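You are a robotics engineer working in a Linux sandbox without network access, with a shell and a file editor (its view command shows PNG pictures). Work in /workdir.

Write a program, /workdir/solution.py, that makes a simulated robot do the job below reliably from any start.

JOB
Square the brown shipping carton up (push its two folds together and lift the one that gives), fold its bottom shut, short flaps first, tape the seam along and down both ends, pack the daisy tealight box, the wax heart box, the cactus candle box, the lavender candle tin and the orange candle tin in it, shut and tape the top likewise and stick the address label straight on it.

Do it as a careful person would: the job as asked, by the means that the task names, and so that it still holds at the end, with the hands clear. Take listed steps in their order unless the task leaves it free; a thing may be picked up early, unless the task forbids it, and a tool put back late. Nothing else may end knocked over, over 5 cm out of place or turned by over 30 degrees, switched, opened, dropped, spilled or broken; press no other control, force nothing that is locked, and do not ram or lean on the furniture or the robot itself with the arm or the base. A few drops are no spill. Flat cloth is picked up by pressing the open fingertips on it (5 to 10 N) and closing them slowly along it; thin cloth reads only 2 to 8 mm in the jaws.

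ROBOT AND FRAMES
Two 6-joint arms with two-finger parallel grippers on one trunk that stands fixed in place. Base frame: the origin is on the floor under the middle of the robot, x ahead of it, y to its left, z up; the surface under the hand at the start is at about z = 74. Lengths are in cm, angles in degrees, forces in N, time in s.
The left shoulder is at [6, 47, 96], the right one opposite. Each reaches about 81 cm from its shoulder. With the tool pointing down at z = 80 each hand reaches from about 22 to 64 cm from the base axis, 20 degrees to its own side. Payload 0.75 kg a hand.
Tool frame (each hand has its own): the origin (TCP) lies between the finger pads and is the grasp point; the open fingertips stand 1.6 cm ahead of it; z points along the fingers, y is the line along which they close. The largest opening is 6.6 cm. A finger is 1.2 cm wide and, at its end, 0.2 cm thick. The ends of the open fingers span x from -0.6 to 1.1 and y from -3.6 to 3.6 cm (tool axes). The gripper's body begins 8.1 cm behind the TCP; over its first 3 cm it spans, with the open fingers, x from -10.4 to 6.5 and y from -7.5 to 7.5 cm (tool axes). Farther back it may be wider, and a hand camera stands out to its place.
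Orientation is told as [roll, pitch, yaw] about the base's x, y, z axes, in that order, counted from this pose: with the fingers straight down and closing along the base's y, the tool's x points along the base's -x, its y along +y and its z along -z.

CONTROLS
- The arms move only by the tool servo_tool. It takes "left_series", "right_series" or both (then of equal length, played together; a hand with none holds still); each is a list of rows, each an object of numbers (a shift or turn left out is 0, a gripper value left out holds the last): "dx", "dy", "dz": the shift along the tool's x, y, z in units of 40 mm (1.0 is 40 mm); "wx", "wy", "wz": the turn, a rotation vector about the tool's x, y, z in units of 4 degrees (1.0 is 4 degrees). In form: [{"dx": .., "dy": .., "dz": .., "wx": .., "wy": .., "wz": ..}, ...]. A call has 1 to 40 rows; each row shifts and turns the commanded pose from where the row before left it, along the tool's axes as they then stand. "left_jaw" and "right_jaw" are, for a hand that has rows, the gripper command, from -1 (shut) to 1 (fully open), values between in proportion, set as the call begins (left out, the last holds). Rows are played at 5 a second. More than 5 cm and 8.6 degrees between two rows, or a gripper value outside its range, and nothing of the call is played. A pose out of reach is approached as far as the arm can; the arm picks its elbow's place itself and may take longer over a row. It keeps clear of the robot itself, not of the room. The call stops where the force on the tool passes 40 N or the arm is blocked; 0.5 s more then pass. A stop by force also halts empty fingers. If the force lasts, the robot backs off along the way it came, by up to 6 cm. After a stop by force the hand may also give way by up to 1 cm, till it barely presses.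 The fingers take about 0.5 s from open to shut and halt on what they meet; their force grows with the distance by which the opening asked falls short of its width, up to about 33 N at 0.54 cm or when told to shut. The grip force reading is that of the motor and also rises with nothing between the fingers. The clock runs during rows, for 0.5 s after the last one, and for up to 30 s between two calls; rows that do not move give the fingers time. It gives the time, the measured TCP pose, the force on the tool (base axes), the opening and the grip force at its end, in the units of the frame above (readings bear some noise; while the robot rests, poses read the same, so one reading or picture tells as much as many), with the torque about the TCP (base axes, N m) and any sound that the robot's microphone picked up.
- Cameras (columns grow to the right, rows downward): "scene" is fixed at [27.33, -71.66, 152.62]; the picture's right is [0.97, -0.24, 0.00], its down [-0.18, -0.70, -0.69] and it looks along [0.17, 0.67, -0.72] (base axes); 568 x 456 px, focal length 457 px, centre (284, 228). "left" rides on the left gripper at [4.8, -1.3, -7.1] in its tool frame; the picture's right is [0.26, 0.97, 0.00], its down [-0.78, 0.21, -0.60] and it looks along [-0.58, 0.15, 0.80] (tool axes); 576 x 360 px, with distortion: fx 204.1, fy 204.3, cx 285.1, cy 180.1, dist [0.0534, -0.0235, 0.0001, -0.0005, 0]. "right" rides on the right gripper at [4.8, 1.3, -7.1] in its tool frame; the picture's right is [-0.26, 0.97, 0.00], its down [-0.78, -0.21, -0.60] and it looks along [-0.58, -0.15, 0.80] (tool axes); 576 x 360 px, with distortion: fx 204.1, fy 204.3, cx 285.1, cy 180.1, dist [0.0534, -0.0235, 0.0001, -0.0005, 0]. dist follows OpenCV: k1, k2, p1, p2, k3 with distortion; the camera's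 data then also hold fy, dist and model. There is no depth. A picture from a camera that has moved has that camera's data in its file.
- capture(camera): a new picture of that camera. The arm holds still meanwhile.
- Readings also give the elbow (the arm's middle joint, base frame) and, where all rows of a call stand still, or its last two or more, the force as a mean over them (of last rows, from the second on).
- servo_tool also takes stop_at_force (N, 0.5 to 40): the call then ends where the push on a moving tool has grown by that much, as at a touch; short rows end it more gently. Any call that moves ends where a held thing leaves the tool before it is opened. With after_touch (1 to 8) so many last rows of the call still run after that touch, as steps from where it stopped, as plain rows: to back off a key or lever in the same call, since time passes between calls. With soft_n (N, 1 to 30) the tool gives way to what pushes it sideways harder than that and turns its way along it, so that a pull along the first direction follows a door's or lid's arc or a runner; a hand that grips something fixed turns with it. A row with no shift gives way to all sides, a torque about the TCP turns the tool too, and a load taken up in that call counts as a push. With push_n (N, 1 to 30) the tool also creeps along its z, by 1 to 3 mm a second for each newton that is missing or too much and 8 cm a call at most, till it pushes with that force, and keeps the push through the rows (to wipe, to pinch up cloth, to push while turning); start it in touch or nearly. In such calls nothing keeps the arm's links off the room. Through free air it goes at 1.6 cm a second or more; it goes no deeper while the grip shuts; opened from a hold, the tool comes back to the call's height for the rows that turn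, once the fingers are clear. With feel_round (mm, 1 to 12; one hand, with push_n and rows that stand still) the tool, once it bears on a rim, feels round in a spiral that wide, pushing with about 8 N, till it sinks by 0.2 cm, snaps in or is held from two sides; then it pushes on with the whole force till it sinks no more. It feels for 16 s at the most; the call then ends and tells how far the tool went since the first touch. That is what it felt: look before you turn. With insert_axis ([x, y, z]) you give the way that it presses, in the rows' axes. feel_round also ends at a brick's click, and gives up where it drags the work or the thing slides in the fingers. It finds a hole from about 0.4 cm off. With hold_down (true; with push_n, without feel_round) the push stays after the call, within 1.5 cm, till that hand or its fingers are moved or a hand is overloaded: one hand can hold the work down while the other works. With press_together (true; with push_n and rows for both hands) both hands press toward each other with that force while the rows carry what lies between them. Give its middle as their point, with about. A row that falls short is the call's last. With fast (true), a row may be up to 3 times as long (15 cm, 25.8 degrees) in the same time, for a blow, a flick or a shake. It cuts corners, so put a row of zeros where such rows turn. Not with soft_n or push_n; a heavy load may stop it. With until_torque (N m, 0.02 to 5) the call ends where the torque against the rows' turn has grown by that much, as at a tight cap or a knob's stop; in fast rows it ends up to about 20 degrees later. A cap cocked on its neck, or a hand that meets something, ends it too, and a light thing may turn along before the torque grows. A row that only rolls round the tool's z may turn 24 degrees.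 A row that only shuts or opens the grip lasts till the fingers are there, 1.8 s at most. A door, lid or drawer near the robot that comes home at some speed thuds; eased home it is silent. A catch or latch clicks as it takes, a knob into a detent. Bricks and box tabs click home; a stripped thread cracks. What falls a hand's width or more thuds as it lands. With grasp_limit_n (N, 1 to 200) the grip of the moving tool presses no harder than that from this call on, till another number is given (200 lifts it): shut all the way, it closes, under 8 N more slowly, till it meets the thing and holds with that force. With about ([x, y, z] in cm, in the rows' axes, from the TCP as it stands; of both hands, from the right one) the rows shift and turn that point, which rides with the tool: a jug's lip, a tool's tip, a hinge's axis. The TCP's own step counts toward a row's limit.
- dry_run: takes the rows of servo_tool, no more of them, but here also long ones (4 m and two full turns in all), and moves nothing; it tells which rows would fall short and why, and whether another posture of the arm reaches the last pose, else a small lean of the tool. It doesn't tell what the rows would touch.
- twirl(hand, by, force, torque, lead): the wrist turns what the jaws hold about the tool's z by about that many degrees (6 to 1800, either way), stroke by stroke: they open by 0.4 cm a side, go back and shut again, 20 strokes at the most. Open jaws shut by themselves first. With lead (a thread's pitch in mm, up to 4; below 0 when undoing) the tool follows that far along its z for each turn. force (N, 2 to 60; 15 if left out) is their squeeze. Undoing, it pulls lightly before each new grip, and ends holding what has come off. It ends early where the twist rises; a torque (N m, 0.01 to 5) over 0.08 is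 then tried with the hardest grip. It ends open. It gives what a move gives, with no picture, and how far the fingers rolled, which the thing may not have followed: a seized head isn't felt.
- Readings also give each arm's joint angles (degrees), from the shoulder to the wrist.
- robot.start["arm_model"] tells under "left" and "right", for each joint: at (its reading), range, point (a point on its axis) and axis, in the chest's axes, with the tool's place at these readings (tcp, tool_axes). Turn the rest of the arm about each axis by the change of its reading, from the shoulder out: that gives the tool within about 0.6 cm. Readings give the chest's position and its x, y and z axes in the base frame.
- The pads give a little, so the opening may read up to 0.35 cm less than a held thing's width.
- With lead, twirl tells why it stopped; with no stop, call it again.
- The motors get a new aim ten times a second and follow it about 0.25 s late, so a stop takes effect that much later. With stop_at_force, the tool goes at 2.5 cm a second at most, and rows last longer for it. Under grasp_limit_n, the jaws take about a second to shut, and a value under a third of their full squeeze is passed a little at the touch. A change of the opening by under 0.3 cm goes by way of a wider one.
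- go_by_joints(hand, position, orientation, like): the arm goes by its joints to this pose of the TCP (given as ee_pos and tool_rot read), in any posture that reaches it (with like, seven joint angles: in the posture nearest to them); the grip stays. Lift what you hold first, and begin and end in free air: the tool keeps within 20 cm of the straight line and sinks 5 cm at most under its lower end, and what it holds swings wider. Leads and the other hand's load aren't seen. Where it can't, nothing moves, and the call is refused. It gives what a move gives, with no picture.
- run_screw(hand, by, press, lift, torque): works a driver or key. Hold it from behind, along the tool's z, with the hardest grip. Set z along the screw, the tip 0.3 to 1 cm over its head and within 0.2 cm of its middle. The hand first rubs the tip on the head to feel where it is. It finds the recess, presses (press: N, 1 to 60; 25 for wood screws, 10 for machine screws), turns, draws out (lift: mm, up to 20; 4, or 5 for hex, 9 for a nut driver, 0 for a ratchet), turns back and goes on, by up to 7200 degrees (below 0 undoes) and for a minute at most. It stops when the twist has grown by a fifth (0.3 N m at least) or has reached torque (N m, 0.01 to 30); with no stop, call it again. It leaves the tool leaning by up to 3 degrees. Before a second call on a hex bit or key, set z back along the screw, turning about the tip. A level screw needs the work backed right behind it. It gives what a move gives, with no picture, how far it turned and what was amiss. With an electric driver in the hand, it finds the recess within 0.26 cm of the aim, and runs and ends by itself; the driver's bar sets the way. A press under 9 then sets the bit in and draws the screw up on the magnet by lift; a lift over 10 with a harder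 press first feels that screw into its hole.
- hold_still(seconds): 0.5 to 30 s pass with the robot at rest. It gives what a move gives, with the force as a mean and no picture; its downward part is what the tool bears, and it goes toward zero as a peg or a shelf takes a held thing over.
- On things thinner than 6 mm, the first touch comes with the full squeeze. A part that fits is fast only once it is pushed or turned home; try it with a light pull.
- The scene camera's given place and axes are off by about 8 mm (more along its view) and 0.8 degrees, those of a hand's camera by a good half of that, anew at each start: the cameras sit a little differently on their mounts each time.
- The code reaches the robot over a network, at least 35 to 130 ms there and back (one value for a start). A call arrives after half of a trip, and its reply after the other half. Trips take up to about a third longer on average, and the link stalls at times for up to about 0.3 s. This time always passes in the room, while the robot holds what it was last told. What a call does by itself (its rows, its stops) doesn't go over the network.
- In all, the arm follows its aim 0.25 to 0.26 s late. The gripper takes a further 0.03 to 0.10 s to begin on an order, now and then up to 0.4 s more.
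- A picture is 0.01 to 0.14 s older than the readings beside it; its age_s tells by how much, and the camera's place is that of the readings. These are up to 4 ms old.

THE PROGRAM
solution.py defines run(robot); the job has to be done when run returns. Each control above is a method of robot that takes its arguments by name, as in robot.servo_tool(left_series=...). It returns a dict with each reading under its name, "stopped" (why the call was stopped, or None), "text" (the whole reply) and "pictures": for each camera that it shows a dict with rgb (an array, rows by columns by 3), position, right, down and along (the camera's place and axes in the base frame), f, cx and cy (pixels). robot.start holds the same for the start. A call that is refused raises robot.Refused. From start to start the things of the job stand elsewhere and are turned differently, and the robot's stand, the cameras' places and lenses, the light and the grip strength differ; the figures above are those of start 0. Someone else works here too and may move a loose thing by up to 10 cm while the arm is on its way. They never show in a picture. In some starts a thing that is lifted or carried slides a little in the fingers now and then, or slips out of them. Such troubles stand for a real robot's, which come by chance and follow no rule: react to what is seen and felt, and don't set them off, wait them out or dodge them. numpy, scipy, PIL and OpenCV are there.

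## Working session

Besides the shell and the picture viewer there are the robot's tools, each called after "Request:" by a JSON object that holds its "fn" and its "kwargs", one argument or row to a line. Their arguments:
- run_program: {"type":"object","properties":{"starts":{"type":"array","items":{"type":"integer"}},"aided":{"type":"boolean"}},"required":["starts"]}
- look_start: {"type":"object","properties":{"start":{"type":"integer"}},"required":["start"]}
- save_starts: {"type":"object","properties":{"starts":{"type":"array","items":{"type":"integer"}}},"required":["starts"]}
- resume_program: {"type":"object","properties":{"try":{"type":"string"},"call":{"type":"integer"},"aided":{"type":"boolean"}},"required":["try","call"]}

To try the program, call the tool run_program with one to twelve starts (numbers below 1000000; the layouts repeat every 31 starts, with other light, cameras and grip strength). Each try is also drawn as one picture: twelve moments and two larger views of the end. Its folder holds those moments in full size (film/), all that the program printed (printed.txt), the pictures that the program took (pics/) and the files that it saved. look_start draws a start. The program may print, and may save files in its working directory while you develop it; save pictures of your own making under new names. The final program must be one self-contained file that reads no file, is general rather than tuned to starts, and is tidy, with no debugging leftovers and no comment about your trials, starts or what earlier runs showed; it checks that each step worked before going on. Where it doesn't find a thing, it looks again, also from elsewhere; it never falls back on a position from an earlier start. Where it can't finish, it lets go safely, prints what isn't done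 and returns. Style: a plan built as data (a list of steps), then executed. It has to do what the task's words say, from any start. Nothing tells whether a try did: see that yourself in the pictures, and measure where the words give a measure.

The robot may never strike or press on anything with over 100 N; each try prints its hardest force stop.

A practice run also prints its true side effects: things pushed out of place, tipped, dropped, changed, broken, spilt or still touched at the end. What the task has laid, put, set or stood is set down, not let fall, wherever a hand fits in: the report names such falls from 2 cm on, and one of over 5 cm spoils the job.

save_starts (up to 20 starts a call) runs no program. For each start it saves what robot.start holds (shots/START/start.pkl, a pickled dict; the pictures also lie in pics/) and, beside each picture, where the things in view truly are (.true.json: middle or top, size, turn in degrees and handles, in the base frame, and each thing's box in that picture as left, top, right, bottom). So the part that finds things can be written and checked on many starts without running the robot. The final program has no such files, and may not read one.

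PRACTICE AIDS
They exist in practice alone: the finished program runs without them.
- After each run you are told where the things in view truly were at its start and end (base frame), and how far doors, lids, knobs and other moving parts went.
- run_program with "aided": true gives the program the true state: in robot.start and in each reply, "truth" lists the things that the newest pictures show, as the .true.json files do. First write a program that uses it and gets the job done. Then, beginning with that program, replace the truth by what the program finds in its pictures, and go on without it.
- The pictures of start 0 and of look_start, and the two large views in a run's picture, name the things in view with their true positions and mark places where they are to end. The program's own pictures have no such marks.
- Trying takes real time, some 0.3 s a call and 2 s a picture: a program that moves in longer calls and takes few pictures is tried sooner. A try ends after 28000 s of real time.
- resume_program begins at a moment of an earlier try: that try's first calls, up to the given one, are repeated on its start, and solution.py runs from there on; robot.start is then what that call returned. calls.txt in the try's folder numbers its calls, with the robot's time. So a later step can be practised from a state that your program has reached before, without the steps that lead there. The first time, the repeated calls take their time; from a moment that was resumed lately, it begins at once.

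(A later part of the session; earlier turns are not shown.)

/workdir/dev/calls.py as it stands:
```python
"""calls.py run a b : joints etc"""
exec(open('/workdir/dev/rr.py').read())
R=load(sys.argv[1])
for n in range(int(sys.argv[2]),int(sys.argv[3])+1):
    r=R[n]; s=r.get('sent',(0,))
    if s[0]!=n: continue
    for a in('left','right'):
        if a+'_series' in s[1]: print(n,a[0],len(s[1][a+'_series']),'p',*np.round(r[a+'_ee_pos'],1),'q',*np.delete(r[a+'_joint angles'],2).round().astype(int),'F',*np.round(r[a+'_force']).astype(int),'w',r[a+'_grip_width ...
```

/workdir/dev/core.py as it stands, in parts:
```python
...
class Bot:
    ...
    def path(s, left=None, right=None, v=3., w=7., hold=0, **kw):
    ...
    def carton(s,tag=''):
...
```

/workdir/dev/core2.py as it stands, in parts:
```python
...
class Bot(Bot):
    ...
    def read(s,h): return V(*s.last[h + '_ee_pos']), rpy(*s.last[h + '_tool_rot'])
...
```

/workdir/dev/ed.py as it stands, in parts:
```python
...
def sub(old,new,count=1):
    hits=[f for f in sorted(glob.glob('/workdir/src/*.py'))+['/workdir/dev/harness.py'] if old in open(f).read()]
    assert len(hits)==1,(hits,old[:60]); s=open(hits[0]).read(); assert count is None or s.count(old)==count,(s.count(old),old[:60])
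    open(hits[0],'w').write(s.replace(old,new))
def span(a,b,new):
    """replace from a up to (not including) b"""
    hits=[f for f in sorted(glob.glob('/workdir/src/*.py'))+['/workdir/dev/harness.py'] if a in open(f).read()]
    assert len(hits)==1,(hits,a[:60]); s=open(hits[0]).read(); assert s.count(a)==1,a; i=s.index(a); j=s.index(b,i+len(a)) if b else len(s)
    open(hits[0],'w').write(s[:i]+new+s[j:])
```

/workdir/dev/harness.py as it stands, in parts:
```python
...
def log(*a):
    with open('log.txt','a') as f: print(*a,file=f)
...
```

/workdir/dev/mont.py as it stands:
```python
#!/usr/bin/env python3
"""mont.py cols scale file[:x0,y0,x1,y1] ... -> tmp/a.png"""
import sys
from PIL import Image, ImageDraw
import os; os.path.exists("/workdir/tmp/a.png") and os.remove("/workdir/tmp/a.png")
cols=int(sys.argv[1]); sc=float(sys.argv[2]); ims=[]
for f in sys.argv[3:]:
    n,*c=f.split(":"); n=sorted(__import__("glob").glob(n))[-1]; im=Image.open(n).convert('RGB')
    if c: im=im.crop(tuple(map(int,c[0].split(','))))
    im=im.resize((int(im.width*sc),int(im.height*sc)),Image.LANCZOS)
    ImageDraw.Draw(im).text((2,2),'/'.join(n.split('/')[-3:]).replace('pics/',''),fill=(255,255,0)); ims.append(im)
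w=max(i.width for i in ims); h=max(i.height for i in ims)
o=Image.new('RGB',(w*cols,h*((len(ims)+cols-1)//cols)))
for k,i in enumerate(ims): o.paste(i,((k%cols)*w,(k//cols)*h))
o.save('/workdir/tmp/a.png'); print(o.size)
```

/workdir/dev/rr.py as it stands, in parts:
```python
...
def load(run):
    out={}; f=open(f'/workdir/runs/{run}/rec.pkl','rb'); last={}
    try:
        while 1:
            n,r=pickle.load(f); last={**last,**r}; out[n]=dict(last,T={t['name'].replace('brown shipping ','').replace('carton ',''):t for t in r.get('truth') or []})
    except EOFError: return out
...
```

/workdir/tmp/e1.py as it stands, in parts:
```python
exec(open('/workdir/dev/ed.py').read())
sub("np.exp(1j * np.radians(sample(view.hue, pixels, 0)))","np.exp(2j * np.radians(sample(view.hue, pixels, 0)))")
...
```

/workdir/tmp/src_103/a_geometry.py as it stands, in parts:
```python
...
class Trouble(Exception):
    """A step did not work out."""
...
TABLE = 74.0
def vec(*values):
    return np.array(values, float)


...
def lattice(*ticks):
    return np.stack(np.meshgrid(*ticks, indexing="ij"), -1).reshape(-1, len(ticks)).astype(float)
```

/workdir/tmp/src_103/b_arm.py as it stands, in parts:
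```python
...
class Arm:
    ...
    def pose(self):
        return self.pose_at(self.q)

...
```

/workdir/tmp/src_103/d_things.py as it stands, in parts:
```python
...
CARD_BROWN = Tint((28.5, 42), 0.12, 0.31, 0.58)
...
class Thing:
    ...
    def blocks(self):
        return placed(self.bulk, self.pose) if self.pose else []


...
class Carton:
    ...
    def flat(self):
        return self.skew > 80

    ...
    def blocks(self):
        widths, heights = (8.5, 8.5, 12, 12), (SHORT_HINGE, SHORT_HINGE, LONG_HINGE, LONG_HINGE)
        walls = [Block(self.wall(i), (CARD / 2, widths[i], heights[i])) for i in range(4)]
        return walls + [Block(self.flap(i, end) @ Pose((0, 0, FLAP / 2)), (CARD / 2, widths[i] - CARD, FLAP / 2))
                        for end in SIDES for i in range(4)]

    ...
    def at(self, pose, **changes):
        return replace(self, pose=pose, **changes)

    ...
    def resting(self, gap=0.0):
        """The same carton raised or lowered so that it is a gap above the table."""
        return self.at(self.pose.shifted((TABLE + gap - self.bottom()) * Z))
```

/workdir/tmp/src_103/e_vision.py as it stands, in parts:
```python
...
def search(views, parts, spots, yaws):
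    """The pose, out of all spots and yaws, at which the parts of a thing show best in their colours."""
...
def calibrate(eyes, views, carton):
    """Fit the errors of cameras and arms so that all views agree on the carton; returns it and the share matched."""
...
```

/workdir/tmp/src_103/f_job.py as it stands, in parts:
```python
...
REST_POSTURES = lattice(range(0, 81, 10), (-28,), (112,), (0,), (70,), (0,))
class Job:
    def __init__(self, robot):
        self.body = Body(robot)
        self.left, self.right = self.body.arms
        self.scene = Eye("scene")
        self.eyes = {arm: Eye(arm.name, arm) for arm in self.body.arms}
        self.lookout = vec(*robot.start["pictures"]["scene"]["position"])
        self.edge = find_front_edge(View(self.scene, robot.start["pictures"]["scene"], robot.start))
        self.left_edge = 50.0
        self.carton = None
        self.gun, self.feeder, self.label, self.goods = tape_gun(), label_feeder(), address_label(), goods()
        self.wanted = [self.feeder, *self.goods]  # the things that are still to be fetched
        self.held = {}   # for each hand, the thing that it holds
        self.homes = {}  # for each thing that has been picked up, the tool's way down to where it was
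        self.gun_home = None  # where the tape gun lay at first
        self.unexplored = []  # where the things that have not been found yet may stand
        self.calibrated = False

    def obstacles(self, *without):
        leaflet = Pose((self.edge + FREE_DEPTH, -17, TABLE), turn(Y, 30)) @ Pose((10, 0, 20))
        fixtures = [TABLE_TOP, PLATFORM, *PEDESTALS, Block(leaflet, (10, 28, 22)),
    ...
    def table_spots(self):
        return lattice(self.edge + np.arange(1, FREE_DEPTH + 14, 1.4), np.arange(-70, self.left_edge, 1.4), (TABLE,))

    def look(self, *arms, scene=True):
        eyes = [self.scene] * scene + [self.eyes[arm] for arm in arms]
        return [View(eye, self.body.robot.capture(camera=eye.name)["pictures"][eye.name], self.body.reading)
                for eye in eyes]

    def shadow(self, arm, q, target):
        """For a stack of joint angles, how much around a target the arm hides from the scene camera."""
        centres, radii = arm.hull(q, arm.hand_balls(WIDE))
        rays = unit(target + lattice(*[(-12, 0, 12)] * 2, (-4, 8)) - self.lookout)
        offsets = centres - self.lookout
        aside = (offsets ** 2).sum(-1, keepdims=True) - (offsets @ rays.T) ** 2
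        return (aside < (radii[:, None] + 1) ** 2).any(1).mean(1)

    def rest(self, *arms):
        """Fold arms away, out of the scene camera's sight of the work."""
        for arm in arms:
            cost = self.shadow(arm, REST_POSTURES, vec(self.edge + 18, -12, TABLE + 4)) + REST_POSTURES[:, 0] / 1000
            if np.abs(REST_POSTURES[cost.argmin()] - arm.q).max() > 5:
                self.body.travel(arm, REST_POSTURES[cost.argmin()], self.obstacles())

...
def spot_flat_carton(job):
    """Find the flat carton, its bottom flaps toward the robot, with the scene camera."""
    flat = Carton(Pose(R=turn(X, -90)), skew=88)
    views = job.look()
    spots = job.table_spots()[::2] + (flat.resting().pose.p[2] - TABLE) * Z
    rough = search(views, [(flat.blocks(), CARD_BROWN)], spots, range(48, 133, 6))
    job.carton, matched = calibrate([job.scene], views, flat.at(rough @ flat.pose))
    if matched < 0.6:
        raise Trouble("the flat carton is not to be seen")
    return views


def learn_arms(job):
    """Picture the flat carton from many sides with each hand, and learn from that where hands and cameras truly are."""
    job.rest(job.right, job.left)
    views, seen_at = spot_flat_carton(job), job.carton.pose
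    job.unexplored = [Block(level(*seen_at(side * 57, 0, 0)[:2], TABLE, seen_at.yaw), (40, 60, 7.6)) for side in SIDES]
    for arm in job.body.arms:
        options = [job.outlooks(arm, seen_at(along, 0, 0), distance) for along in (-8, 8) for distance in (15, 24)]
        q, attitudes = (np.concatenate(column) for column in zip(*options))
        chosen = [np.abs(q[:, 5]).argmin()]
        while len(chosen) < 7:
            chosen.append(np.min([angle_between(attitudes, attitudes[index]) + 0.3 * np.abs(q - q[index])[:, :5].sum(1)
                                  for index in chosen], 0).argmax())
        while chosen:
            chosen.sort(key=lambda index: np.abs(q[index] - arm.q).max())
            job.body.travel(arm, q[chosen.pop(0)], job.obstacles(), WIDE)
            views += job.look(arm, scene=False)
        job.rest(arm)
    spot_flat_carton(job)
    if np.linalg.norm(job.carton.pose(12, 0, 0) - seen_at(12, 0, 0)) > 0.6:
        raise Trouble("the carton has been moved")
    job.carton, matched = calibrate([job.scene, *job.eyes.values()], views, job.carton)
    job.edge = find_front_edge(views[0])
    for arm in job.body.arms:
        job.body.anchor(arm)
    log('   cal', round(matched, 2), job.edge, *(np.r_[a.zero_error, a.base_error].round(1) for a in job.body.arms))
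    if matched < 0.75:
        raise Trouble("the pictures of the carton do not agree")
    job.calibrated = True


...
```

View /workdir/tmp/a.png

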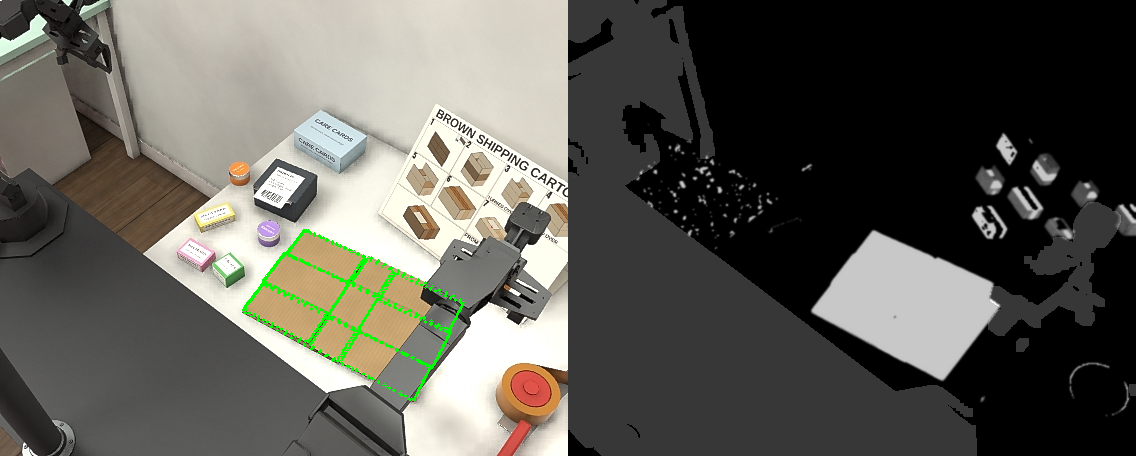

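```bash
cd /workdir && cat > tmp/t2.py <<'E'
exec(open('/workdir/dev/rr.py').read())
seen={}
for d in sorted(glob.glob('/workdir/shots/*')):
    s=int(os.path.basename(d))
    if s%31 in seen: continue
    class Rb: start=pickle.load(open(d+'/start.pkl','rb'))
    job=Job(Rb); P=lattice(range(-30, 81, 10), (-28,), (112,), (0,), (70,), (0,)); o=[]
    for arm in (job.right,job.left):
        a,b=(job.shadow(arm,P,vec(job.edge+18,y,TABLE+4)) for y in (-12,-32))
        old=(a+P[:,0]/1000+9*(P[:,0]<0)).argmin(); new=(a+b/2+abs(P[:,0])/1000).argmin()
        o.append(f'{arm.name[0]} {P[old,0]:3.0f} {a[old]:.2f} {b[old]:.2f}'+(f' -> {P[new,0]:3.0f} {a[new]:.2f} {b[new]:.2f}' if new!=old else ' '*17))
    seen[s%31]=(job.lookout.round(),*o)
for k in sorted(seen): print(k,*seen[k])
E
python3 tmp/t2.py; grep -n "\.rest(" src/*.py; grep -n "JOINT_LOW" src/b_arm.py | head -2
```

```text
0 [ 27. -72. 153.] r  60 0.00 0.00                  l   0 0.00 0.00                 
1 [ -4.  28. 162.] r   0 0.00 0.00                  l   0 0.00 0.00                 
2 [ 25. -86. 143.] r  30 0.00 0.00                  l   0 0.00 0.00                 
3 [ 30. -56. 159.] r  50 0.00 0.00 -> -30 0.00 0.00 l   0 0.00 0.00                 
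4 [ 33. -70. 155.] r  50 0.00 0.00                  l   0 0.00 0.00                 
5 [ 44. -85. 143.] r   0 0.00 0.00                  l   0 0.00 0.00                 
6 [  3.  40. 156.] r   0 0.00 0.00                  l   0 0.00 0.00                 
7 [ 28. -82. 139.] r  30 0.00 0.00                  l   0 0.00 0.00                 
8 [-12.  42. 151.] r   0 0.00 0.00                  l   0 0.00 0.00                 
9 [  25. -107.  178.] r  60 0.00 0.00                  l   0 0.00 0.00                 
10 [  3.  41. 161.] r   0 0.00 0.00                  l   0 0.00 0.00                 
11 [-18.  39. 141.] r   0 0.00 0.00                  l   0 0.00 0.00                 
12 [ 14. -62. 159.] r  70 0.00 0.00                  l   0 0.00 0.00                 
13 [  7.  73. 179.] r   0 0.00 0.00                  l   0 0.00 0.00                 
14 [ 17. -76. 145.] r  40 0.00 0.00                  l   0 0.00 0.00                 
15 [ 16. -73. 137.] r  30 0.00 0.00                  l   0 0.00 0.00                 
16 [ 12. -72. 145.] r  50 0.00 0.00                  l   0 0.00 0.00                 
17 [  15. -100.  175.] r  60 0.00 0.00                  l   0 0.00 0.00                 
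18 [ 12.  96. 161.] r   0 0.00 0.00                  l  80 0.00 0.17                 
19 [ 20. -67. 144.] r  60 0.00 0.00                  l   0 0.00 0.00                 
20 [ 18. -85. 151.] r  40 0.00 0.00                  l   0 0.00 0.00                 
21 [ 30. -70. 163.] r  60 0.00 0.00                  l   0 0.00 0.00                 
22 [ -0.  39. 166.] r   0 0.00 0.00                  l   0 0.00 0.00                 
23 [ 23.  65. 134.] r   0 0.00 0.00                  l  70 0.00 0.00                 
24 [ 35. -73. 145.] r  40 0.00 0.00                  l   0 0.00 0.00                 
25 [ 18. -69. 150.] r  60 0.00 0.00                  l   0 0.00 0.00                 
26 [ 30. -68. 157.] r  50 0.00 0.00                  l   0 0.00 0.00                 
27 [ 15. -76. 148.] r  50 0.00 0.00                  l   0 0.00 0.00                 
28 [ 28. -67. 159.] r  60 0.00 0.00                  l   0 0.00 0.00                 
29 [ 42. -79. 154.] r  20 0.00 0.00                  l   0 0.00 0.00                 
30 [ -1.  64. 176.] r   0 0.00 0.00                  l   0 0.00 0.00                 
src/f_job.py:161:    job.rest(job.right, job.left)
src/f_job.py:175:        job.rest(arm)
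src/f_job.py:194:    job.rest(job.right)
src/i_goods.py:111:    job.rest(body.other(arm))
src/i_goods.py:149:    job.rest(left)
src/i_goods.py:158:    job.rest(job.right)
src/i_goods.py:162:    job.rest(job.left)
src/i_goods.py:178:            job.rest(job.left, job.right)
src/i_goods.py:246:        job.rest(job.left)
src/i_goods.py:276:    job.rest(job.right)
src/j_plan.py:15:    job.rest(job.left, job.right)
7:JOINT_LOW, JOINT_HIGH = vec(-80, -60, 20, -168, -100, -168), vec(120, 69, 172, 168, 122, 168)
74:        if stretch > REACH or (q < JOINT_LOW).any() or (q > JOINT_HIGH).any():
```

```bash
cd /workdir && dev/sp 104_start206 232 300 | grep -v find | cut -c1-200 | head -40; python3 dev/calls.py 104_start206 238 252 | cut -c1-220
```

```text
== mark 232 t=525.2 cpu=33 next 11: turn the carton upright
 carton 0 [40.5 -16.6] 134 0 [90 90 90 90] 0.06 0.79
 carton 0 [40.5 -16.6] 134 0 [90 90 90 90] 0.06 0.79
 carton 0 [43.8 -14] 136 0 [90 90 90 90] 0.08 0.41
 carton 0 [40.6 -16.7] 134 0 [90 90 90 90] 0.05 0.77
 carton 0 [37.4 -20] 133 0 [90 90 90 90] 0.06 0.47
 taped [0.03 0.06 0 0.01]
 way up [np.float64(1.0), np.float64(0.25), np.float64(0.0), np.float64(0.0)]
 carry [40 -21] [(-1.8, 40), (-1.4, 40), (-2.5, 40), (0.8, 25), (-0.7, 25), (-2.6, 40), (-0.6, 40), (-0.8, 40), (-2.5, 40), (-1.2, 30), (-1.3, 30), (-
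 carton 0 [40.8 -16.7] 133 0 [90 90 90 90] 0.07 0.84
#244 held d=[0.7 0.8 0] dyaw=-1 tilt 90 lW 90 rW 90 B:96,97,?,91 T:0,0,?,? lag [0.3 -0.1 0.2] [0 0 0.1]
#248 down d=[-0.3 1.1 -0.1] dyaw=-1 tilt 79 lW 90 rW 90 B:95,95,90,90 T:0,0,?,? lag [-0.4 -0.5 1.1] [0.4 -0.1 0.3]
#250 !!TROUBLE a move ended early: stopped in row 5 (left hand) turn_upright/carry/together/stroke/play d=[-0.3 0.7 -0] dyaw=-1 tilt 90 lW 90 rW 90 B:
 carton 0 [40.5 -21.1] 105 0 [90 90 90 90] 0.05 0.84
 carton 0 [40.5 -21.1] 105 0 [90 90 90 90] 0.05 0.9
 carton 0 [40.5 -21.1] 105 0 [90 90 90 90] 0.05 0.9
 carton 0 [37 -22.2] 105 0 [90 90 90 90] 0.07 0.51
 carton 0 [40.5 -21.2] 105 0 [90 90 90 90] 0.05 0.85
 carton 0 [45.1 -20.3] 106 0 [90 90 90 90] 0.09 0.54
 taped [0 0 0.04 0.01]
 way up [np.float64(1.0), np.float64(0.0), np.float64(0.0), np.float64(0.25)]
 carton 0 [40.6 -21.1] 105 0 [-1 1 -1 2] 0.05 0.86
 carry [40 -17] [(0.7, 40), (-0.6, 30), (0.3, 40), (-0.6, 40), (-1.0, 40), (-1.0, 40)] (0.7, 40) (1.2, 40)
 carton 0 [40.6 -21.1] 105 0 [-1 -1 -0 1] 0.06 0.8
#285 held d=[-0 1.2 -0] dyaw=-1 tilt 90 lW 90 rW 90 B:94,94,90,90 T:-0,0,1,? lag [0.1 -0.2 0.1] [-0.1 0.1 0.4]
#287 down d=[0.4 1.2 0.1] dyaw=-0 tilt 90 lW 90 rW 90 B:94,94,90,90 T:-0,0,?,? lag [0.1 -0.2 0.2] [-0.1 -0 0.2]
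 carton 0 [39.6 -17.1] 132 0 [1 -0 1 2] 0.04 0.89
 state d=[0.1 0.8 -0] dyaw=-1 tilt 90 lW 90 rW 90 B:94,94,?,? T:-0,0,1,-0
== mark 294 t=640.5 cpu=49 next 12: open the top wide
 flaps [-0.3 -0 0.5] [-42, -35, -30, -28] [-9, -23, -30, -30]
 carton 0 [39.9 -17.2] 132 0 [-1 0 -0 2] 0.09 0.88
238 r 31 p 50.9 -28.6 85.9 q 6 66 41 49 117 59 F -13 -2 4 w 6.59
239 l 24 p 29.7 -4.0 86.1 q 58 32 111 141 31 -45 F -1 0 3 w 0.21
243 l 9 p 31.4 -5.6 86.7 q 58 34 106 137 30 -40 F -12 14 5 w 0.14
243 r 9 p 49.2 -27.3 86.0 q 8 61 49 48 113 56 F 23 -6 -4 w 6.59
245 l 14 p 34.7 -6.2 89.9 q 50 40 99 131 53 -32 F -11 19 4 w 0.14
245 r 14 p 44.2 -32.0 89.7 q -4 47 89 67 108 -16 F 5 -11 3 w 6.59
246 l 15 p 36.7 -7.2 88.0 q 50 43 93 125 46 -27 F -4 13 -4 w 0.11
246 r 15 p 42.6 -34.4 87.6 q -4 46 87 52 106 -91 F 16 -12 -8 w 6.59
247 l 11 p 35.8 -7.6 82.3 q 54 45 94 131 33 -37 F -3 9 6 w 0.1
247 r 11 p 42.3 -34.4 81.8 q -7 45 100 58 88 -147 F -4 -14 8 w 6.59
249 l 7 p 36.1 -7.2 81.8 q 54 45 94 132 32 -38 F 1 0 1 w 0.18
249 r 7 p 42.1 -34.4 81.2 q -7 46 100 58 88 -146 F 3 -1 -3 w 6.59
251 l 7 p 35.6 -5.4 82.8 q 53 42 99 134 35 -41 F 6 -10 -8 w 0.18
251 r 7 p 42.8 -36.2 81.6 q -9 46 97 56 90 -146 F -9 2 4 w 6.59
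252 r 5 p 41.7 -37.4 86.0 q -11 39 101 54 93 -143 F 9 -1 -7 w 6.59
```

```bash
cd /workdir && cat > tmp/t2.py <<'E'
exec(open('/workdir/dev/rr.py').read())
seen={}
class Rb: start=pickle.load(open('/workdir/shots/1/start.pkl','rb'))
job=Job(Rb)
for d in sorted(glob.glob('/workdir/runs/*_start*')):
    try: s=int(d.split('start')[-1]); f=sorted(glob.glob(d+'/pics/*scene.json'))[0]
    except Exception: continue
    if s in seen: continue
    job.lookout=vec(*json.load(open(f))['position'])
    P=lattice(range(-30, 81, 10), (-28,), (112,), (0,), (70,), (0,)); o=[]; flag=0
    for arm in (job.right,job.left):
        a,b=(job.shadow(arm,P,vec(job.edge+18,y,TABLE+4)) for y in (-12,-32))
        old=(a+P[:,0]/1000+9*(P[:,0]<0)).argmin(); new=(a+b+P[:,0]/1000+9*(P[:,0]<0)).argmin(); neg=(a+b+abs(P[:,0])/1000).argmin()
        o.append(f'{arm.name[0]} {P[old,0]:3.0f} {a[old]:.2f} {b[old]:.2f}'+(f' -> {P[new,0]:3.0f} {a[new]:.2f} {b[new]:.2f} / {P[neg,0]:3.0f} {a[neg]:.2f} {b[neg]:.2f}' if a[old]+b[old]>0 else ''))
        flag+=a[old]+b[old]
    seen[s]=(job.lookout.round(),*o) if flag else None
print(len(seen))
for k in sorted(seen):
    if seen[k]: print(k,*seen[k])
E
python3 tmp/t2.py
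```

```text
166
18 [ 12.  96. 161.] r   0 0.00 0.00 l  70 0.00 0.11 ->  80 0.00 0.00 /  80 0.00 0.00
23 [ 23.  65. 134.] r   0 0.00 0.00 l  60 0.00 0.06 ->  70 0.00 0.00 /  70 0.00 0.00
29 [ 42. -79. 154.] r  20 0.00 0.06 ->  30 0.00 0.00 /  30 0.00 0.00 l   0 0.00 0.00
49 [-44. -72. 167.] r  60 0.28 0.72 ->  30 0.39 0.50 /  30 0.39 0.50 l   0 0.00 0.00
56 [ -5. 101. 196.] r   0 0.00 0.00 l  80 0.00 0.06 ->  80 0.00 0.06 / -20 0.00 0.00
132 [ 29. -56. 174.] r   0 0.00 0.39 ->  50 0.00 0.00 / -30 0.00 0.00 l   0 0.00 0.00
142 [ 15.  69. 136.] r   0 0.00 0.00 l  70 0.00 0.06 ->  80 0.00 0.00 /  80 0.00 0.00
146 [-40. -71. 164.] r  60 0.28 0.72 ->  80 0.33 0.50 /  80 0.33 0.50 l   0 0.00 0.00
162 [-35. -46. 143.] r   0 0.00 0.17 ->  30 0.00 0.00 /  30 0.00 0.00 l   0 0.00 0.00
165 [ 29. -54. 161.] r   0 0.06 0.61 ->  60 0.00 0.00 / -30 0.00 0.00 l   0 0.00 0.00
169 [ 17.  64. 137.] r   0 0.00 0.00 l  70 0.00 0.06 ->  80 0.00 0.00 /  80 0.00 0.00
182 [-39. -68. 172.] r  10 0.33 0.67 ->  20 0.33 0.61 /  20 0.33 0.61 l   0 0.00 0.00
204 [-25. -59. 191.] r   0 0.00 0.50 ->   0 0.00 0.50 / -30 0.00 0.33 l   0 0.00 0.00
```

```bash
cd /workdir && sed -i 's/range(-30, 81, 10)/range(-60, 81, 10)/; s/neg=(a+b+abs(P\[:,0\])\/1000)/neg=(a+b+abs(P[:,0])\/1000+0.1*(P[:,0]<0))/' tmp/t2.py && python3 tmp/t2.py; python3 dev/mont.py 3 1 runs/102_start182/film/01*.png runs/098_start146/film/01*.png runs/103_start194/film/01*.png
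```

```text
166
18 [ 12.  96. 161.] r   0 0.00 0.00 l  70 0.00 0.11 ->  80 0.00 0.00 /  80 0.00 0.00
23 [ 23.  65. 134.] r   0 0.00 0.00 l  60 0.00 0.06 ->  70 0.00 0.00 /  70 0.00 0.00
29 [ 42. -79. 154.] r  20 0.00 0.06 ->  30 0.00 0.00 /  30 0.00 0.00 l   0 0.00 0.00
49 [-44. -72. 167.] r  60 0.28 0.72 ->  30 0.39 0.50 /  30 0.39 0.50 l   0 0.00 0.00
56 [ -5. 101. 196.] r   0 0.00 0.00 l  80 0.00 0.06 ->  80 0.00 0.06 / -20 0.00 0.00
132 [ 29. -56. 174.] r   0 0.00 0.39 ->  50 0.00 0.00 /  50 0.00 0.00 l   0 0.00 0.00
142 [ 15.  69. 136.] r   0 0.00 0.00 l  70 0.00 0.06 ->  80 0.00 0.00 /  80 0.00 0.00
146 [-40. -71. 164.] r  60 0.28 0.72 ->  80 0.33 0.50 /  80 0.33 0.50 l   0 0.00 0.00
162 [-35. -46. 143.] r   0 0.00 0.17 ->  30 0.00 0.00 /  30 0.00 0.00 l   0 0.00 0.00
165 [ 29. -54. 161.] r   0 0.06 0.61 ->  60 0.00 0.00 /  60 0.00 0.00 l   0 0.00 0.00
169 [ 17.  64. 137.] r   0 0.00 0.00 l  70 0.00 0.06 ->  80 0.00 0.00 /  80 0.00 0.00
182 [-39. -68. 172.] r  10 0.33 0.67 ->  20 0.33 0.61 /  20 0.33 0.61 l   0 0.00 0.00
204 [-25. -59. 191.] r   0 0.00 0.50 ->   0 0.00 0.50 / -40 0.00 0.22 l   0 0.00 0.00
(1920, 400)
```

View /workdir/tmp/a.png

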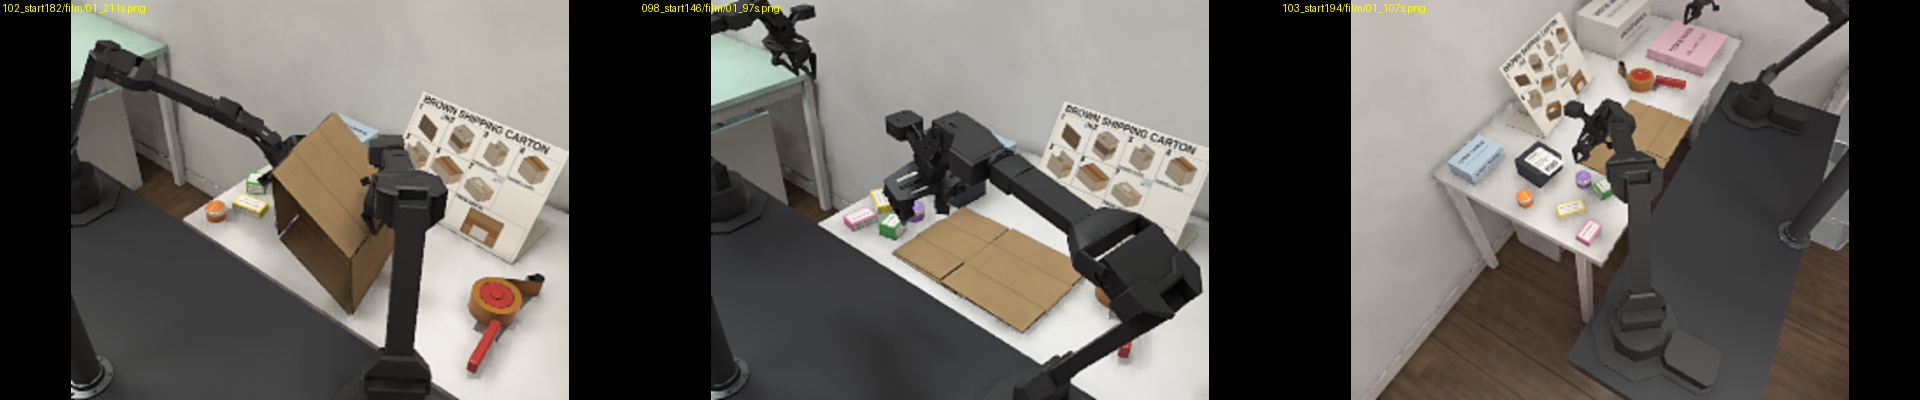

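```bash
cd /workdir && python3 - <<'E'
exec(open('/workdir/dev/ed.py').read())
sub("""        self.calibrated = False

""","""        self.calibrated = False
        self.bad_rests = {arm: np.zeros(len(REST_POSTURES)) for arm in self.body.arms}  # where it has hidden the carton

""")
sub("""            cost = self.shadow(arm, REST_POSTURES, vec(self.edge + 18, -12, TABLE + 4)) + REST_POSTURES[:, 0] / 1000
""","""            middle, right = (self.shadow(arm, REST_POSTURES, vec(self.edge + 18, y, TABLE + 4)) for y in (-12, -32))
            cost = middle + right / 5 + self.bad_rests[arm] + REST_POSTURES[:, 0] / 1000
""")
span('''    views = job.look()
    spots = job.table_spots()[::2]''','''

def learn_arms''','''    spots = job.table_spots()[::2] + (flat.resting().pose.p[2] - TABLE) * Z
    for enough in (0.6, 0.55, 0.5, 0.45, 0.4):
        job.rest(job.right, job.left)
        views = job.look()
        rough = search(views, [(flat.blocks(), CARD_BROWN)], spots, range(48, 133, 6))
        job.carton, matched = calibrate([job.scene], views, flat.at(rough @ flat.pose))
        log('   spot', job.carton.pose.p.round(1), round(matched, 2), job.left.q[0].round(), job.right.q[0].round())
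        if matched > enough:
            return views
        arm = max(job.body.arms, key=lambda arm: job.shadow(arm, arm.q[None], job.carton.pose.p)[0])
        job.bad_rests[arm] += (1 - matched) * (np.abs(REST_POSTURES[:, 0] - arm.q[0]) < 25)
    raise Trouble("the flat carton is not to be seen")
''')
sub("""    job.rest(job.right, job.left)
    views, seen_at""","""    views, seen_at""")
E
sed -n '/^def spot_flat_carton/,/^    for arm in job.body.arms/p' src/f_job.py; cat dev/ed.py
```

```text
def spot_flat_carton(job):
    """Find the flat carton, its bottom flaps toward the robot, with the scene camera."""
    flat = Carton(Pose(R=turn(X, -90)), skew=88)
    spots = job.table_spots()[::2] + (flat.resting().pose.p[2] - TABLE) * Z
    for enough in (0.6, 0.55, 0.5, 0.45, 0.4):
        job.rest(job.right, job.left)
        views = job.look()
        rough = search(views, [(flat.blocks(), CARD_BROWN)], spots, range(48, 133, 6))
        job.carton, matched = calibrate([job.scene], views, flat.at(rough @ flat.pose))
        log('   spot', job.carton.pose.p.round(1), round(matched, 2), job.left.q[0].round(), job.right.q[0].round())
        if matched > enough:
            return views
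        arm = max(job.body.arms, key=lambda arm: job.shadow(arm, arm.q[None], job.carton.pose.p)[0])
        job.bad_rests[arm] += (1 - matched) * (np.abs(REST_POSTURES[:, 0] - arm.q[0]) < 25)
    raise Trouble("the flat carton is not to be seen")


def learn_arms(job):
    """Picture the flat carton from many sides with each hand, and learn from that where hands and cameras truly are."""
    views, seen_at = spot_flat_carton(job), job.carton.pose
    job.unexplored = [Block(level(*seen_at(side * 57, 0, 0)[:2], TABLE, seen_at.yaw), (40, 60, 7.6)) for side in SIDES]
    for arm in job.body.arms:
import glob
def sub(old,new,count=1):
    hits=[f for f in sorted(glob.glob('/workdir/src/*.py'))+['/workdir/dev/harness.py'] if old in open(f).read()]
    assert len(hits)==1,(hits,old[:60]); s=open(hits[0]).read(); assert count is None or s.count(old)==count,(s.count(old),old[:60])
    open(hits[0],'w').write(s.replace(old,new))
def span(a,b,new):
    """replace from a up to (not including) b"""
    hits=[f for f in sorted(glob.glob('/workdir/src/*.py'))+['/workdir/dev/harness.py'] if a in open(f).read()]
    assert len(hits)==1,(hits,a[:60]); s=open(hits[0]).read(); assert s.count(a)==1,a; i=s.index(a); j=s.index(b,i+len(a)) if b else len(s)
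    open(hits[0],'w').write(s[:i]+new+s[j:])
```

```bash
cd /workdir && python3 - <<'E'
exec(open('/workdir/dev/ed.py').read())
sub("""            middle, right = (self.shadow(arm, REST_POSTURES, vec(self.edge + 18, y, TABLE + 4)) for y in (-12, -32))
            cost = middle + right / 5 + self.bad_rests[arm] + REST_POSTURES[:, 0] / 1000
""","""            cost = self.shadow(arm, REST_POSTURES, vec(self.edge + 18, -12, TABLE + 4)) + REST_POSTURES[:, 0] / 1000
            if not self.calibrated:  # for that, the whole of the flat carton has to show
                cost += self.shadow(arm, REST_POSTURES, vec(self.edge + 18, -32, TABLE + 4)) / 5 + self.bad_rests[arm]
""")
E
df -h /workdir | tail -1
```

```text
/dev/vda        252G   27G   55G  33% /
```

Request:
{"fn": "save_starts", "kwargs": {
  "starts": [1000,1001,1002,1003,1004,1005,1006,1007,1008,1009,1010,1011,1012,1013,1014,1015,1016,1017,1018,1019]
}}

```text
shots/1000: start.pkl, pics/000_scene.true.json, pics/000_right.true.json, pics/000_left.true.json
shots/1001: start.pkl, pics/000_scene.true.json, pics/000_right.true.json, pics/000_left.true.json
shots/1002: start.pkl, pics/000_scene.true.json, pics/000_right.true.json, pics/000_left.true.json
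shots/1003: start.pkl, pics/000_scene.true.json, pics/000_right.true.json, pics/000_left.true.json
shots/1004: start.pkl, pics/000_scene.true.json, pics/000_right.true.json, pics/000_left.true.json
shots/1005: start.pkl, pics/000_scene.true.json, pics/000_right.true.json, pics/000_left.true.json
shots/1006: start.pkl, pics/000_scene.true.json, pics/000_right.true.json, pics/000_left.true.json
shots/1007: start.pkl, pics/000_scene.true.json, pics/000_right.true.json, pics/000_left.true.json
shots/1008: start.pkl, pics/000_scene.true.json, pics/000_right.true.json, pics/000_left.true.json
shots/1009: start.pkl, pics/000_scene.true.json, pics/000_right.true.json, pics/000_left.true.json
shots/1010: start.pkl, pics/000_scene.true.json, pics/000_right.true.json, pics/000_left.true.json
shots/1011: start.pkl, pics/000_scene.true.json, pics/000_right.true.json, pics/000_left.true.json
shots/1012: start.pkl, pics/000_scene.true.json, pics/000_right.true.json, pics/000_left.true.json
shots/1013: start.pkl, pics/000_scene.true.json, pics/000_right.true.json, pics/000_left.true.json
shots/1014: start.pkl, pics/000_scene.true.json, pics/000_right.true.json, pics/000_left.true.json
shots/1015: start.pkl, pics/000_scene.true.json, pics/000_right.true.json, pics/000_left.true.json
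shots/1016: start.pkl, pics/000_scene.true.json, pics/000_right.true.json, pics/000_left.true.json
shots/1017: start.pkl, pics/000_scene.true.json, pics/000_right.true.json, pics/000_left.true.json
shots/1018: start.pkl, pics/000_scene.true.json, pics/000_right.true.json, pics/000_left.true.json
shots/1019: start.pkl, pics/000_scene.true.json, pics/000_right.true.json, pics/000_left.true.json
```

Request:
{"fn": "save_starts", "kwargs": {
  "starts": [1020,1021,1022,1023,1024,1025,1026,1027,1028,1029,1030,1031,1032,1033,1034,1035,1036,1037,1038,1039]
}}

```text
shots/1020: start.pkl, pics/000_scene.true.json, pics/000_right.true.json, pics/000_left.true.json
shots/1021: start.pkl, pics/000_scene.true.json, pics/000_right.true.json, pics/000_left.true.json
shots/1022: start.pkl, pics/000_scene.true.json, pics/000_right.true.json, pics/000_left.true.json
shots/1023: start.pkl, pics/000_scene.true.json, pics/000_right.true.json, pics/000_left.true.json
shots/1024: start.pkl, pics/000_scene.true.json, pics/000_right.true.json, pics/000_left.true.json
shots/1025: start.pkl, pics/000_scene.true.json, pics/000_right.true.json, pics/000_left.true.json
shots/1026: start.pkl, pics/000_scene.true.json, pics/000_right.true.json, pics/000_left.true.json
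shots/1027: start.pkl, pics/000_scene.true.json, pics/000_right.true.json, pics/000_left.true.json
shots/1028: start.pkl, pics/000_scene.true.json, pics/000_right.true.json, pics/000_left.true.json
shots/1029: start.pkl, pics/000_scene.true.json, pics/000_right.true.json, pics/000_left.true.json
shots/1030: start.pkl, pics/000_scene.true.json, pics/000_right.true.json, pics/000_left.true.json
shots/1031: start.pkl, pics/000_scene.true.json, pics/000_right.true.json, pics/000_left.true.json
shots/1032: start.pkl, pics/000_scene.true.json, pics/000_right.true.json, pics/000_left.true.json
shots/1033: start.pkl, pics/000_scene.true.json, pics/000_right.true.json, pics/000_left.true.json
shots/1034: start.pkl, pics/000_scene.true.json, pics/000_right.true.json, pics/000_left.true.json
shots/1035: start.pkl, pics/000_scene.true.json, pics/000_right.true.json, pics/000_left.true.json
shots/1036: start.pkl, pics/000_scene.true.json, pics/000_right.true.json, pics/000_left.true.json
shots/1037: start.pkl, pics/000_scene.true.json, pics/000_right.true.json, pics/000_left.true.json
shots/1038: start.pkl, pics/000_scene.true.json, pics/000_right.true.json, pics/000_left.true.json
shots/1039: start.pkl, pics/000_scene.true.json, pics/000_right.true.json, pics/000_left.true.json
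```

Request:
{"fn": "save_starts", "kwargs": {
  "starts": [1040,1041,1042,1043,1044,1045,1046,1047,1048,1049,1050,1051,1052,1053,1054,1055,1056,1057,1058,1059]
}}

```text
shots/1040: start.pkl, pics/000_scene.true.json, pics/000_right.true.json, pics/000_left.true.json
shots/1041: start.pkl, pics/000_scene.true.json, pics/000_right.true.json, pics/000_left.true.json
shots/1042: start.pkl, pics/000_scene.true.json, pics/000_right.true.json, pics/000_left.true.json
shots/1043: start.pkl, pics/000_scene.true.json, pics/000_right.true.json, pics/000_left.true.json
shots/1044: start.pkl, pics/000_scene.true.json, pics/000_right.true.json, pics/000_left.true.json
shots/1045: start.pkl, pics/000_scene.true.json, pics/000_right.true.json, pics/000_left.true.json
shots/1046: start.pkl, pics/000_scene.true.json, pics/000_right.true.json, pics/000_left.true.json
shots/1047: start.pkl, pics/000_scene.true.json, pics/000_right.true.json, pics/000_left.true.json
shots/1048: start.pkl, pics/000_scene.true.json, pics/000_right.true.json, pics/000_left.true.json
shots/1049: start.pkl, pics/000_scene.true.json, pics/000_right.true.json, pics/000_left.true.json
shots/1050: start.pkl, pics/000_scene.true.json, pics/000_right.true.json, pics/000_left.true.json
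shots/1051: start.pkl, pics/000_scene.true.json, pics/000_right.true.json, pics/000_left.true.json
shots/1052: start.pkl, pics/000_scene.true.json, pics/000_right.true.json, pics/000_left.true.json
shots/1053: start.pkl, pics/000_scene.true.json, pics/000_right.true.json, pics/000_left.true.json
shots/1054: start.pkl, pics/000_scene.true.json, pics/000_right.true.json, pics/000_left.true.json
shots/1055: start.pkl, pics/000_scene.true.json, pics/000_right.true.json, pics/000_left.true.json
shots/1056: start.pkl, pics/000_scene.true.json, pics/000_right.true.json, pics/000_left.true.json
shots/1057: start.pkl, pics/000_scene.true.json, pics/000_right.true.json, pics/000_left.true.json
shots/1058: start.pkl, pics/000_scene.true.json, pics/000_right.true.json, pics/000_left.true.json
shots/1059: start.pkl, pics/000_scene.true.json, pics/000_right.true.json, pics/000_left.true.json
```

Request:
{"fn": "save_starts", "kwargs": {
  "starts": [1060,1061,1062,1063,1064,1065,1066,1067,1068,1069,1070,1071,1072,1073,1074,1075,1076,1077,1078,1079]
}}

```text
shots/1060: start.pkl, pics/000_scene.true.json, pics/000_right.true.json, pics/000_left.true.json
shots/1061: start.pkl, pics/000_scene.true.json, pics/000_right.true.json, pics/000_left.true.json
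shots/1062: start.pkl, pics/000_scene.true.json, pics/000_right.true.json, pics/000_left.true.json
shots/1063: start.pkl, pics/000_scene.true.json, pics/000_right.true.json, pics/000_left.true.json
shots/1064: start.pkl, pics/000_scene.true.json, pics/000_right.true.json, pics/000_left.true.json
shots/1065: start.pkl, pics/000_scene.true.json, pics/000_right.true.json, pics/000_left.true.json
shots/1066: start.pkl, pics/000_scene.true.json, pics/000_right.true.json, pics/000_left.true.json
shots/1067: start.pkl, pics/000_scene.true.json, pics/000_right.true.json, pics/000_left.true.json
shots/1068: start.pkl, pics/000_scene.true.json, pics/000_right.true.json, pics/000_left.true.json
shots/1069: start.pkl, pics/000_scene.true.json, pics/000_right.true.json, pics/000_left.true.json
shots/1070: start.pkl, pics/000_scene.true.json, pics/000_right.true.json, pics/000_left.true.json
shots/1071: start.pkl, pics/000_scene.true.json, pics/000_right.true.json, pics/000_left.true.json
shots/1072: start.pkl, pics/000_scene.true.json, pics/000_right.true.json, pics/000_left.true.json
shots/1073: start.pkl, pics/000_scene.true.json, pics/000_right.true.json, pics/000_left.true.json
shots/1074: start.pkl, pics/000_scene.true.json, pics/000_right.true.json, pics/000_left.true.json
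shots/1075: start.pkl, pics/000_scene.true.json, pics/000_right.true.json, pics/000_left.true.json
shots/1076: start.pkl, pics/000_scene.true.json, pics/000_right.true.json, pics/000_left.true.json
shots/1077: start.pkl, pics/000_scene.true.json, pics/000_right.true.json, pics/000_left.true.json
shots/1078: start.pkl, pics/000_scene.true.json, pics/000_right.true.json, pics/000_left.true.json
shots/1079: start.pkl, pics/000_scene.true.json, pics/000_right.true.json, pics/000_left.true.json
```

Request:
{"fn": "save_starts", "kwargs": {
  "starts": [1080,1081,1082,1083,1084,1085,1086,1087,1088,1089,1090,1091,1092,1093,1094,1095,1096,1097,1098,1099]
}}

```text
shots/1080: start.pkl, pics/000_scene.true.json, pics/000_right.true.json, pics/000_left.true.json
shots/1081: start.pkl, pics/000_scene.true.json, pics/000_right.true.json, pics/000_left.true.json
shots/1082: start.pkl, pics/000_scene.true.json, pics/000_right.true.json, pics/000_left.true.json
shots/1083: start.pkl, pics/000_scene.true.json, pics/000_right.true.json, pics/000_left.true.json
shots/1084: start.pkl, pics/000_scene.true.json, pics/000_right.true.json, pics/000_left.true.json
shots/1085: start.pkl, pics/000_scene.true.json, pics/000_right.true.json, pics/000_left.true.json
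shots/1086: start.pkl, pics/000_scene.true.json, pics/000_right.true.json, pics/000_left.true.json
shots/1087: start.pkl, pics/000_scene.true.json, pics/000_right.true.json, pics/000_left.true.json
shots/1088: start.pkl, pics/000_scene.true.json, pics/000_right.true.json, pics/000_left.true.json
shots/1089: start.pkl, pics/000_scene.true.json, pics/000_right.true.json, pics/000_left.true.json
shots/1090: start.pkl, pics/000_scene.true.json, pics/000_right.true.json, pics/000_left.true.json
shots/1091: start.pkl, pics/000_scene.true.json, pics/000_right.true.json, pics/000_left.true.json
shots/1092: start.pkl, pics/000_scene.true.json, pics/000_right.true.json, pics/000_left.true.json
shots/1093: start.pkl, pics/000_scene.true.json, pics/000_right.true.json, pics/000_left.true.json
shots/1094: start.pkl, pics/000_scene.true.json, pics/000_right.true.json, pics/000_left.true.json
shots/1095: start.pkl, pics/000_scene.true.json, pics/000_right.true.json, pics/000_left.true.json
shots/1096: start.pkl, pics/000_scene.true.json, pics/000_right.true.json, pics/000_left.true.json
shots/1097: start.pkl, pics/000_scene.true.json, pics/000_right.true.json, pics/000_left.true.json
shots/1098: start.pkl, pics/000_scene.true.json, pics/000_right.true.json, pics/000_left.true.json
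shots/1099: start.pkl, pics/000_scene.true.json, pics/000_right.true.json, pics/000_left.true.json
```

```bash
cd /workdir && cat > dev/odd.py <<'E'
"""which saved starts are least like any start that has been run (light, cast, camera place)"""
import glob,os,json,cv2,numpy as np
def feats(d):
    o=[]
    for c in ('scene','left','right'):
        f=sorted(glob.glob(f'{d}/pics/000_{c}.png'))[0]; im=cv2.imread(f)[...,::-1].astype('f4'); s=im[::4,::4].reshape(-1,3)
        r=s[np.argsort(s.min(1))]; w=np.median(r[int(.86*len(s)):int(.96*len(s))],0)
        g=im.mean(2); noise=np.median(np.abs(g-cv2.blur(g,(3,3))))
        o+=[w.mean(),100*(w[0]-w[2])/w.mean(),100*(w[1]-(w[0]+w[2])/2)/w.mean(),noise*10]
        if c=='scene': j=json.load(open(f[:-3]+'json')); cam=[*j['position'],j['f']/np.linalg.norm(np.array(j['position'])-(40,-10,74))*10]
    return o+cam
ran={}
for d in glob.glob('/workdir/runs/*_start*'):
    if int(os.path.basename(d)[:3])>=90:
        try: ran[int(d.split('start')[-1])]=feats(d)
        except Exception: pass
new={int(os.path.basename(d)):feats(d) for d in glob.glob('/workdir/shots/1???')}
new={k:v for k,v in new.items() if k not in ran}
A=np.array(list(ran.values())); m,s=A.mean(0),A.std(0); np.set_printoptions(linewidth=200,suppress=True)
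print(len(ran),A.min(0).round(),A.max(0).round(),sep='\n')
z={k:(np.array(v)-m)/s for k,v in new.items()}
for k in sorted(z,key=lambda k:-(z[k]**4).sum())[:14]: print(k,k%31,np.round(new[k]).astype(int),np.flatnonzero(abs(z[k])>2.3))
E
python3 dev/odd.py
```

```text
105
[ 169.  -14.   -2.    6.  156.   -4.   -2.    5.  166.   -8.   -2.    6.  -47. -103.  134.   30.]
[249.  18.   5.  10. 254.  15.   5.   7. 255.  21.   4.   8.  40.  91. 219.  64.]
1062 8 [216   6   0   9 225   9   6   7 204   4   1   6  33 -73 155  46] [6 7]
1047 24 [206   4   1   8 234   0  -1   7 207 -18   4   7  -4  37 157  50] [ 9 10]
1009 17 [200 -14   4   8 195   4   2   6 255   0   0   8  25  63 137  56] [ 1  2  8 11]
1061 7 [172  11   1   6 241   8   0   6 209  18   0   6 -68 -95 182  36] [ 0  3 12]
1056 2 [231   7   0   7 199  11  -1   6 140   4   1   6 -10  70 168  39] [8]
1010 18 [213   9   1   7 186  20   1   6 198   8   2   6 -46 -75 163  45] [ 5 12]
1083 29 [251  -4   2  10 207   8   0   6 222  14  -2   6  39 -80 153  46] [ 0  3 10]
1038 15 [255   0   0   8 206   7  -1   6 230   9   2   7  21 -76 134  56] [0]
1095 10 [236  -9   3   9 244  -5   1   6 217   5   0   6  33 -62 154  50] [0 1 5]
1026 3 [195   2   3   6 207   6   2   6 201   4   0   6  -8 -83 222  36] [14]
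1003 11 [228   6   1   8 218   4  -3   5 234   3   1   7  34 -77 142  49] [6]
1087 2 [157  12   0   7 219   5   1   6 230   5   1   6  29 -78 154  45] [0]
1016 24 [232   2   2   9 249   1   0   6 234   7   0   8  36 -73 145  50] [ 3  4 11]
1013 21 [188   3   3   8 209  14  -1   6 247   7   1   8  15 -73 157  45] [ 5  8 11]
```

```bash
cd /workdir && dev/b TRIES=4 && python3 -c "import ast;ast.parse(open('solution.py').read())"
```

```text
(no output)
```

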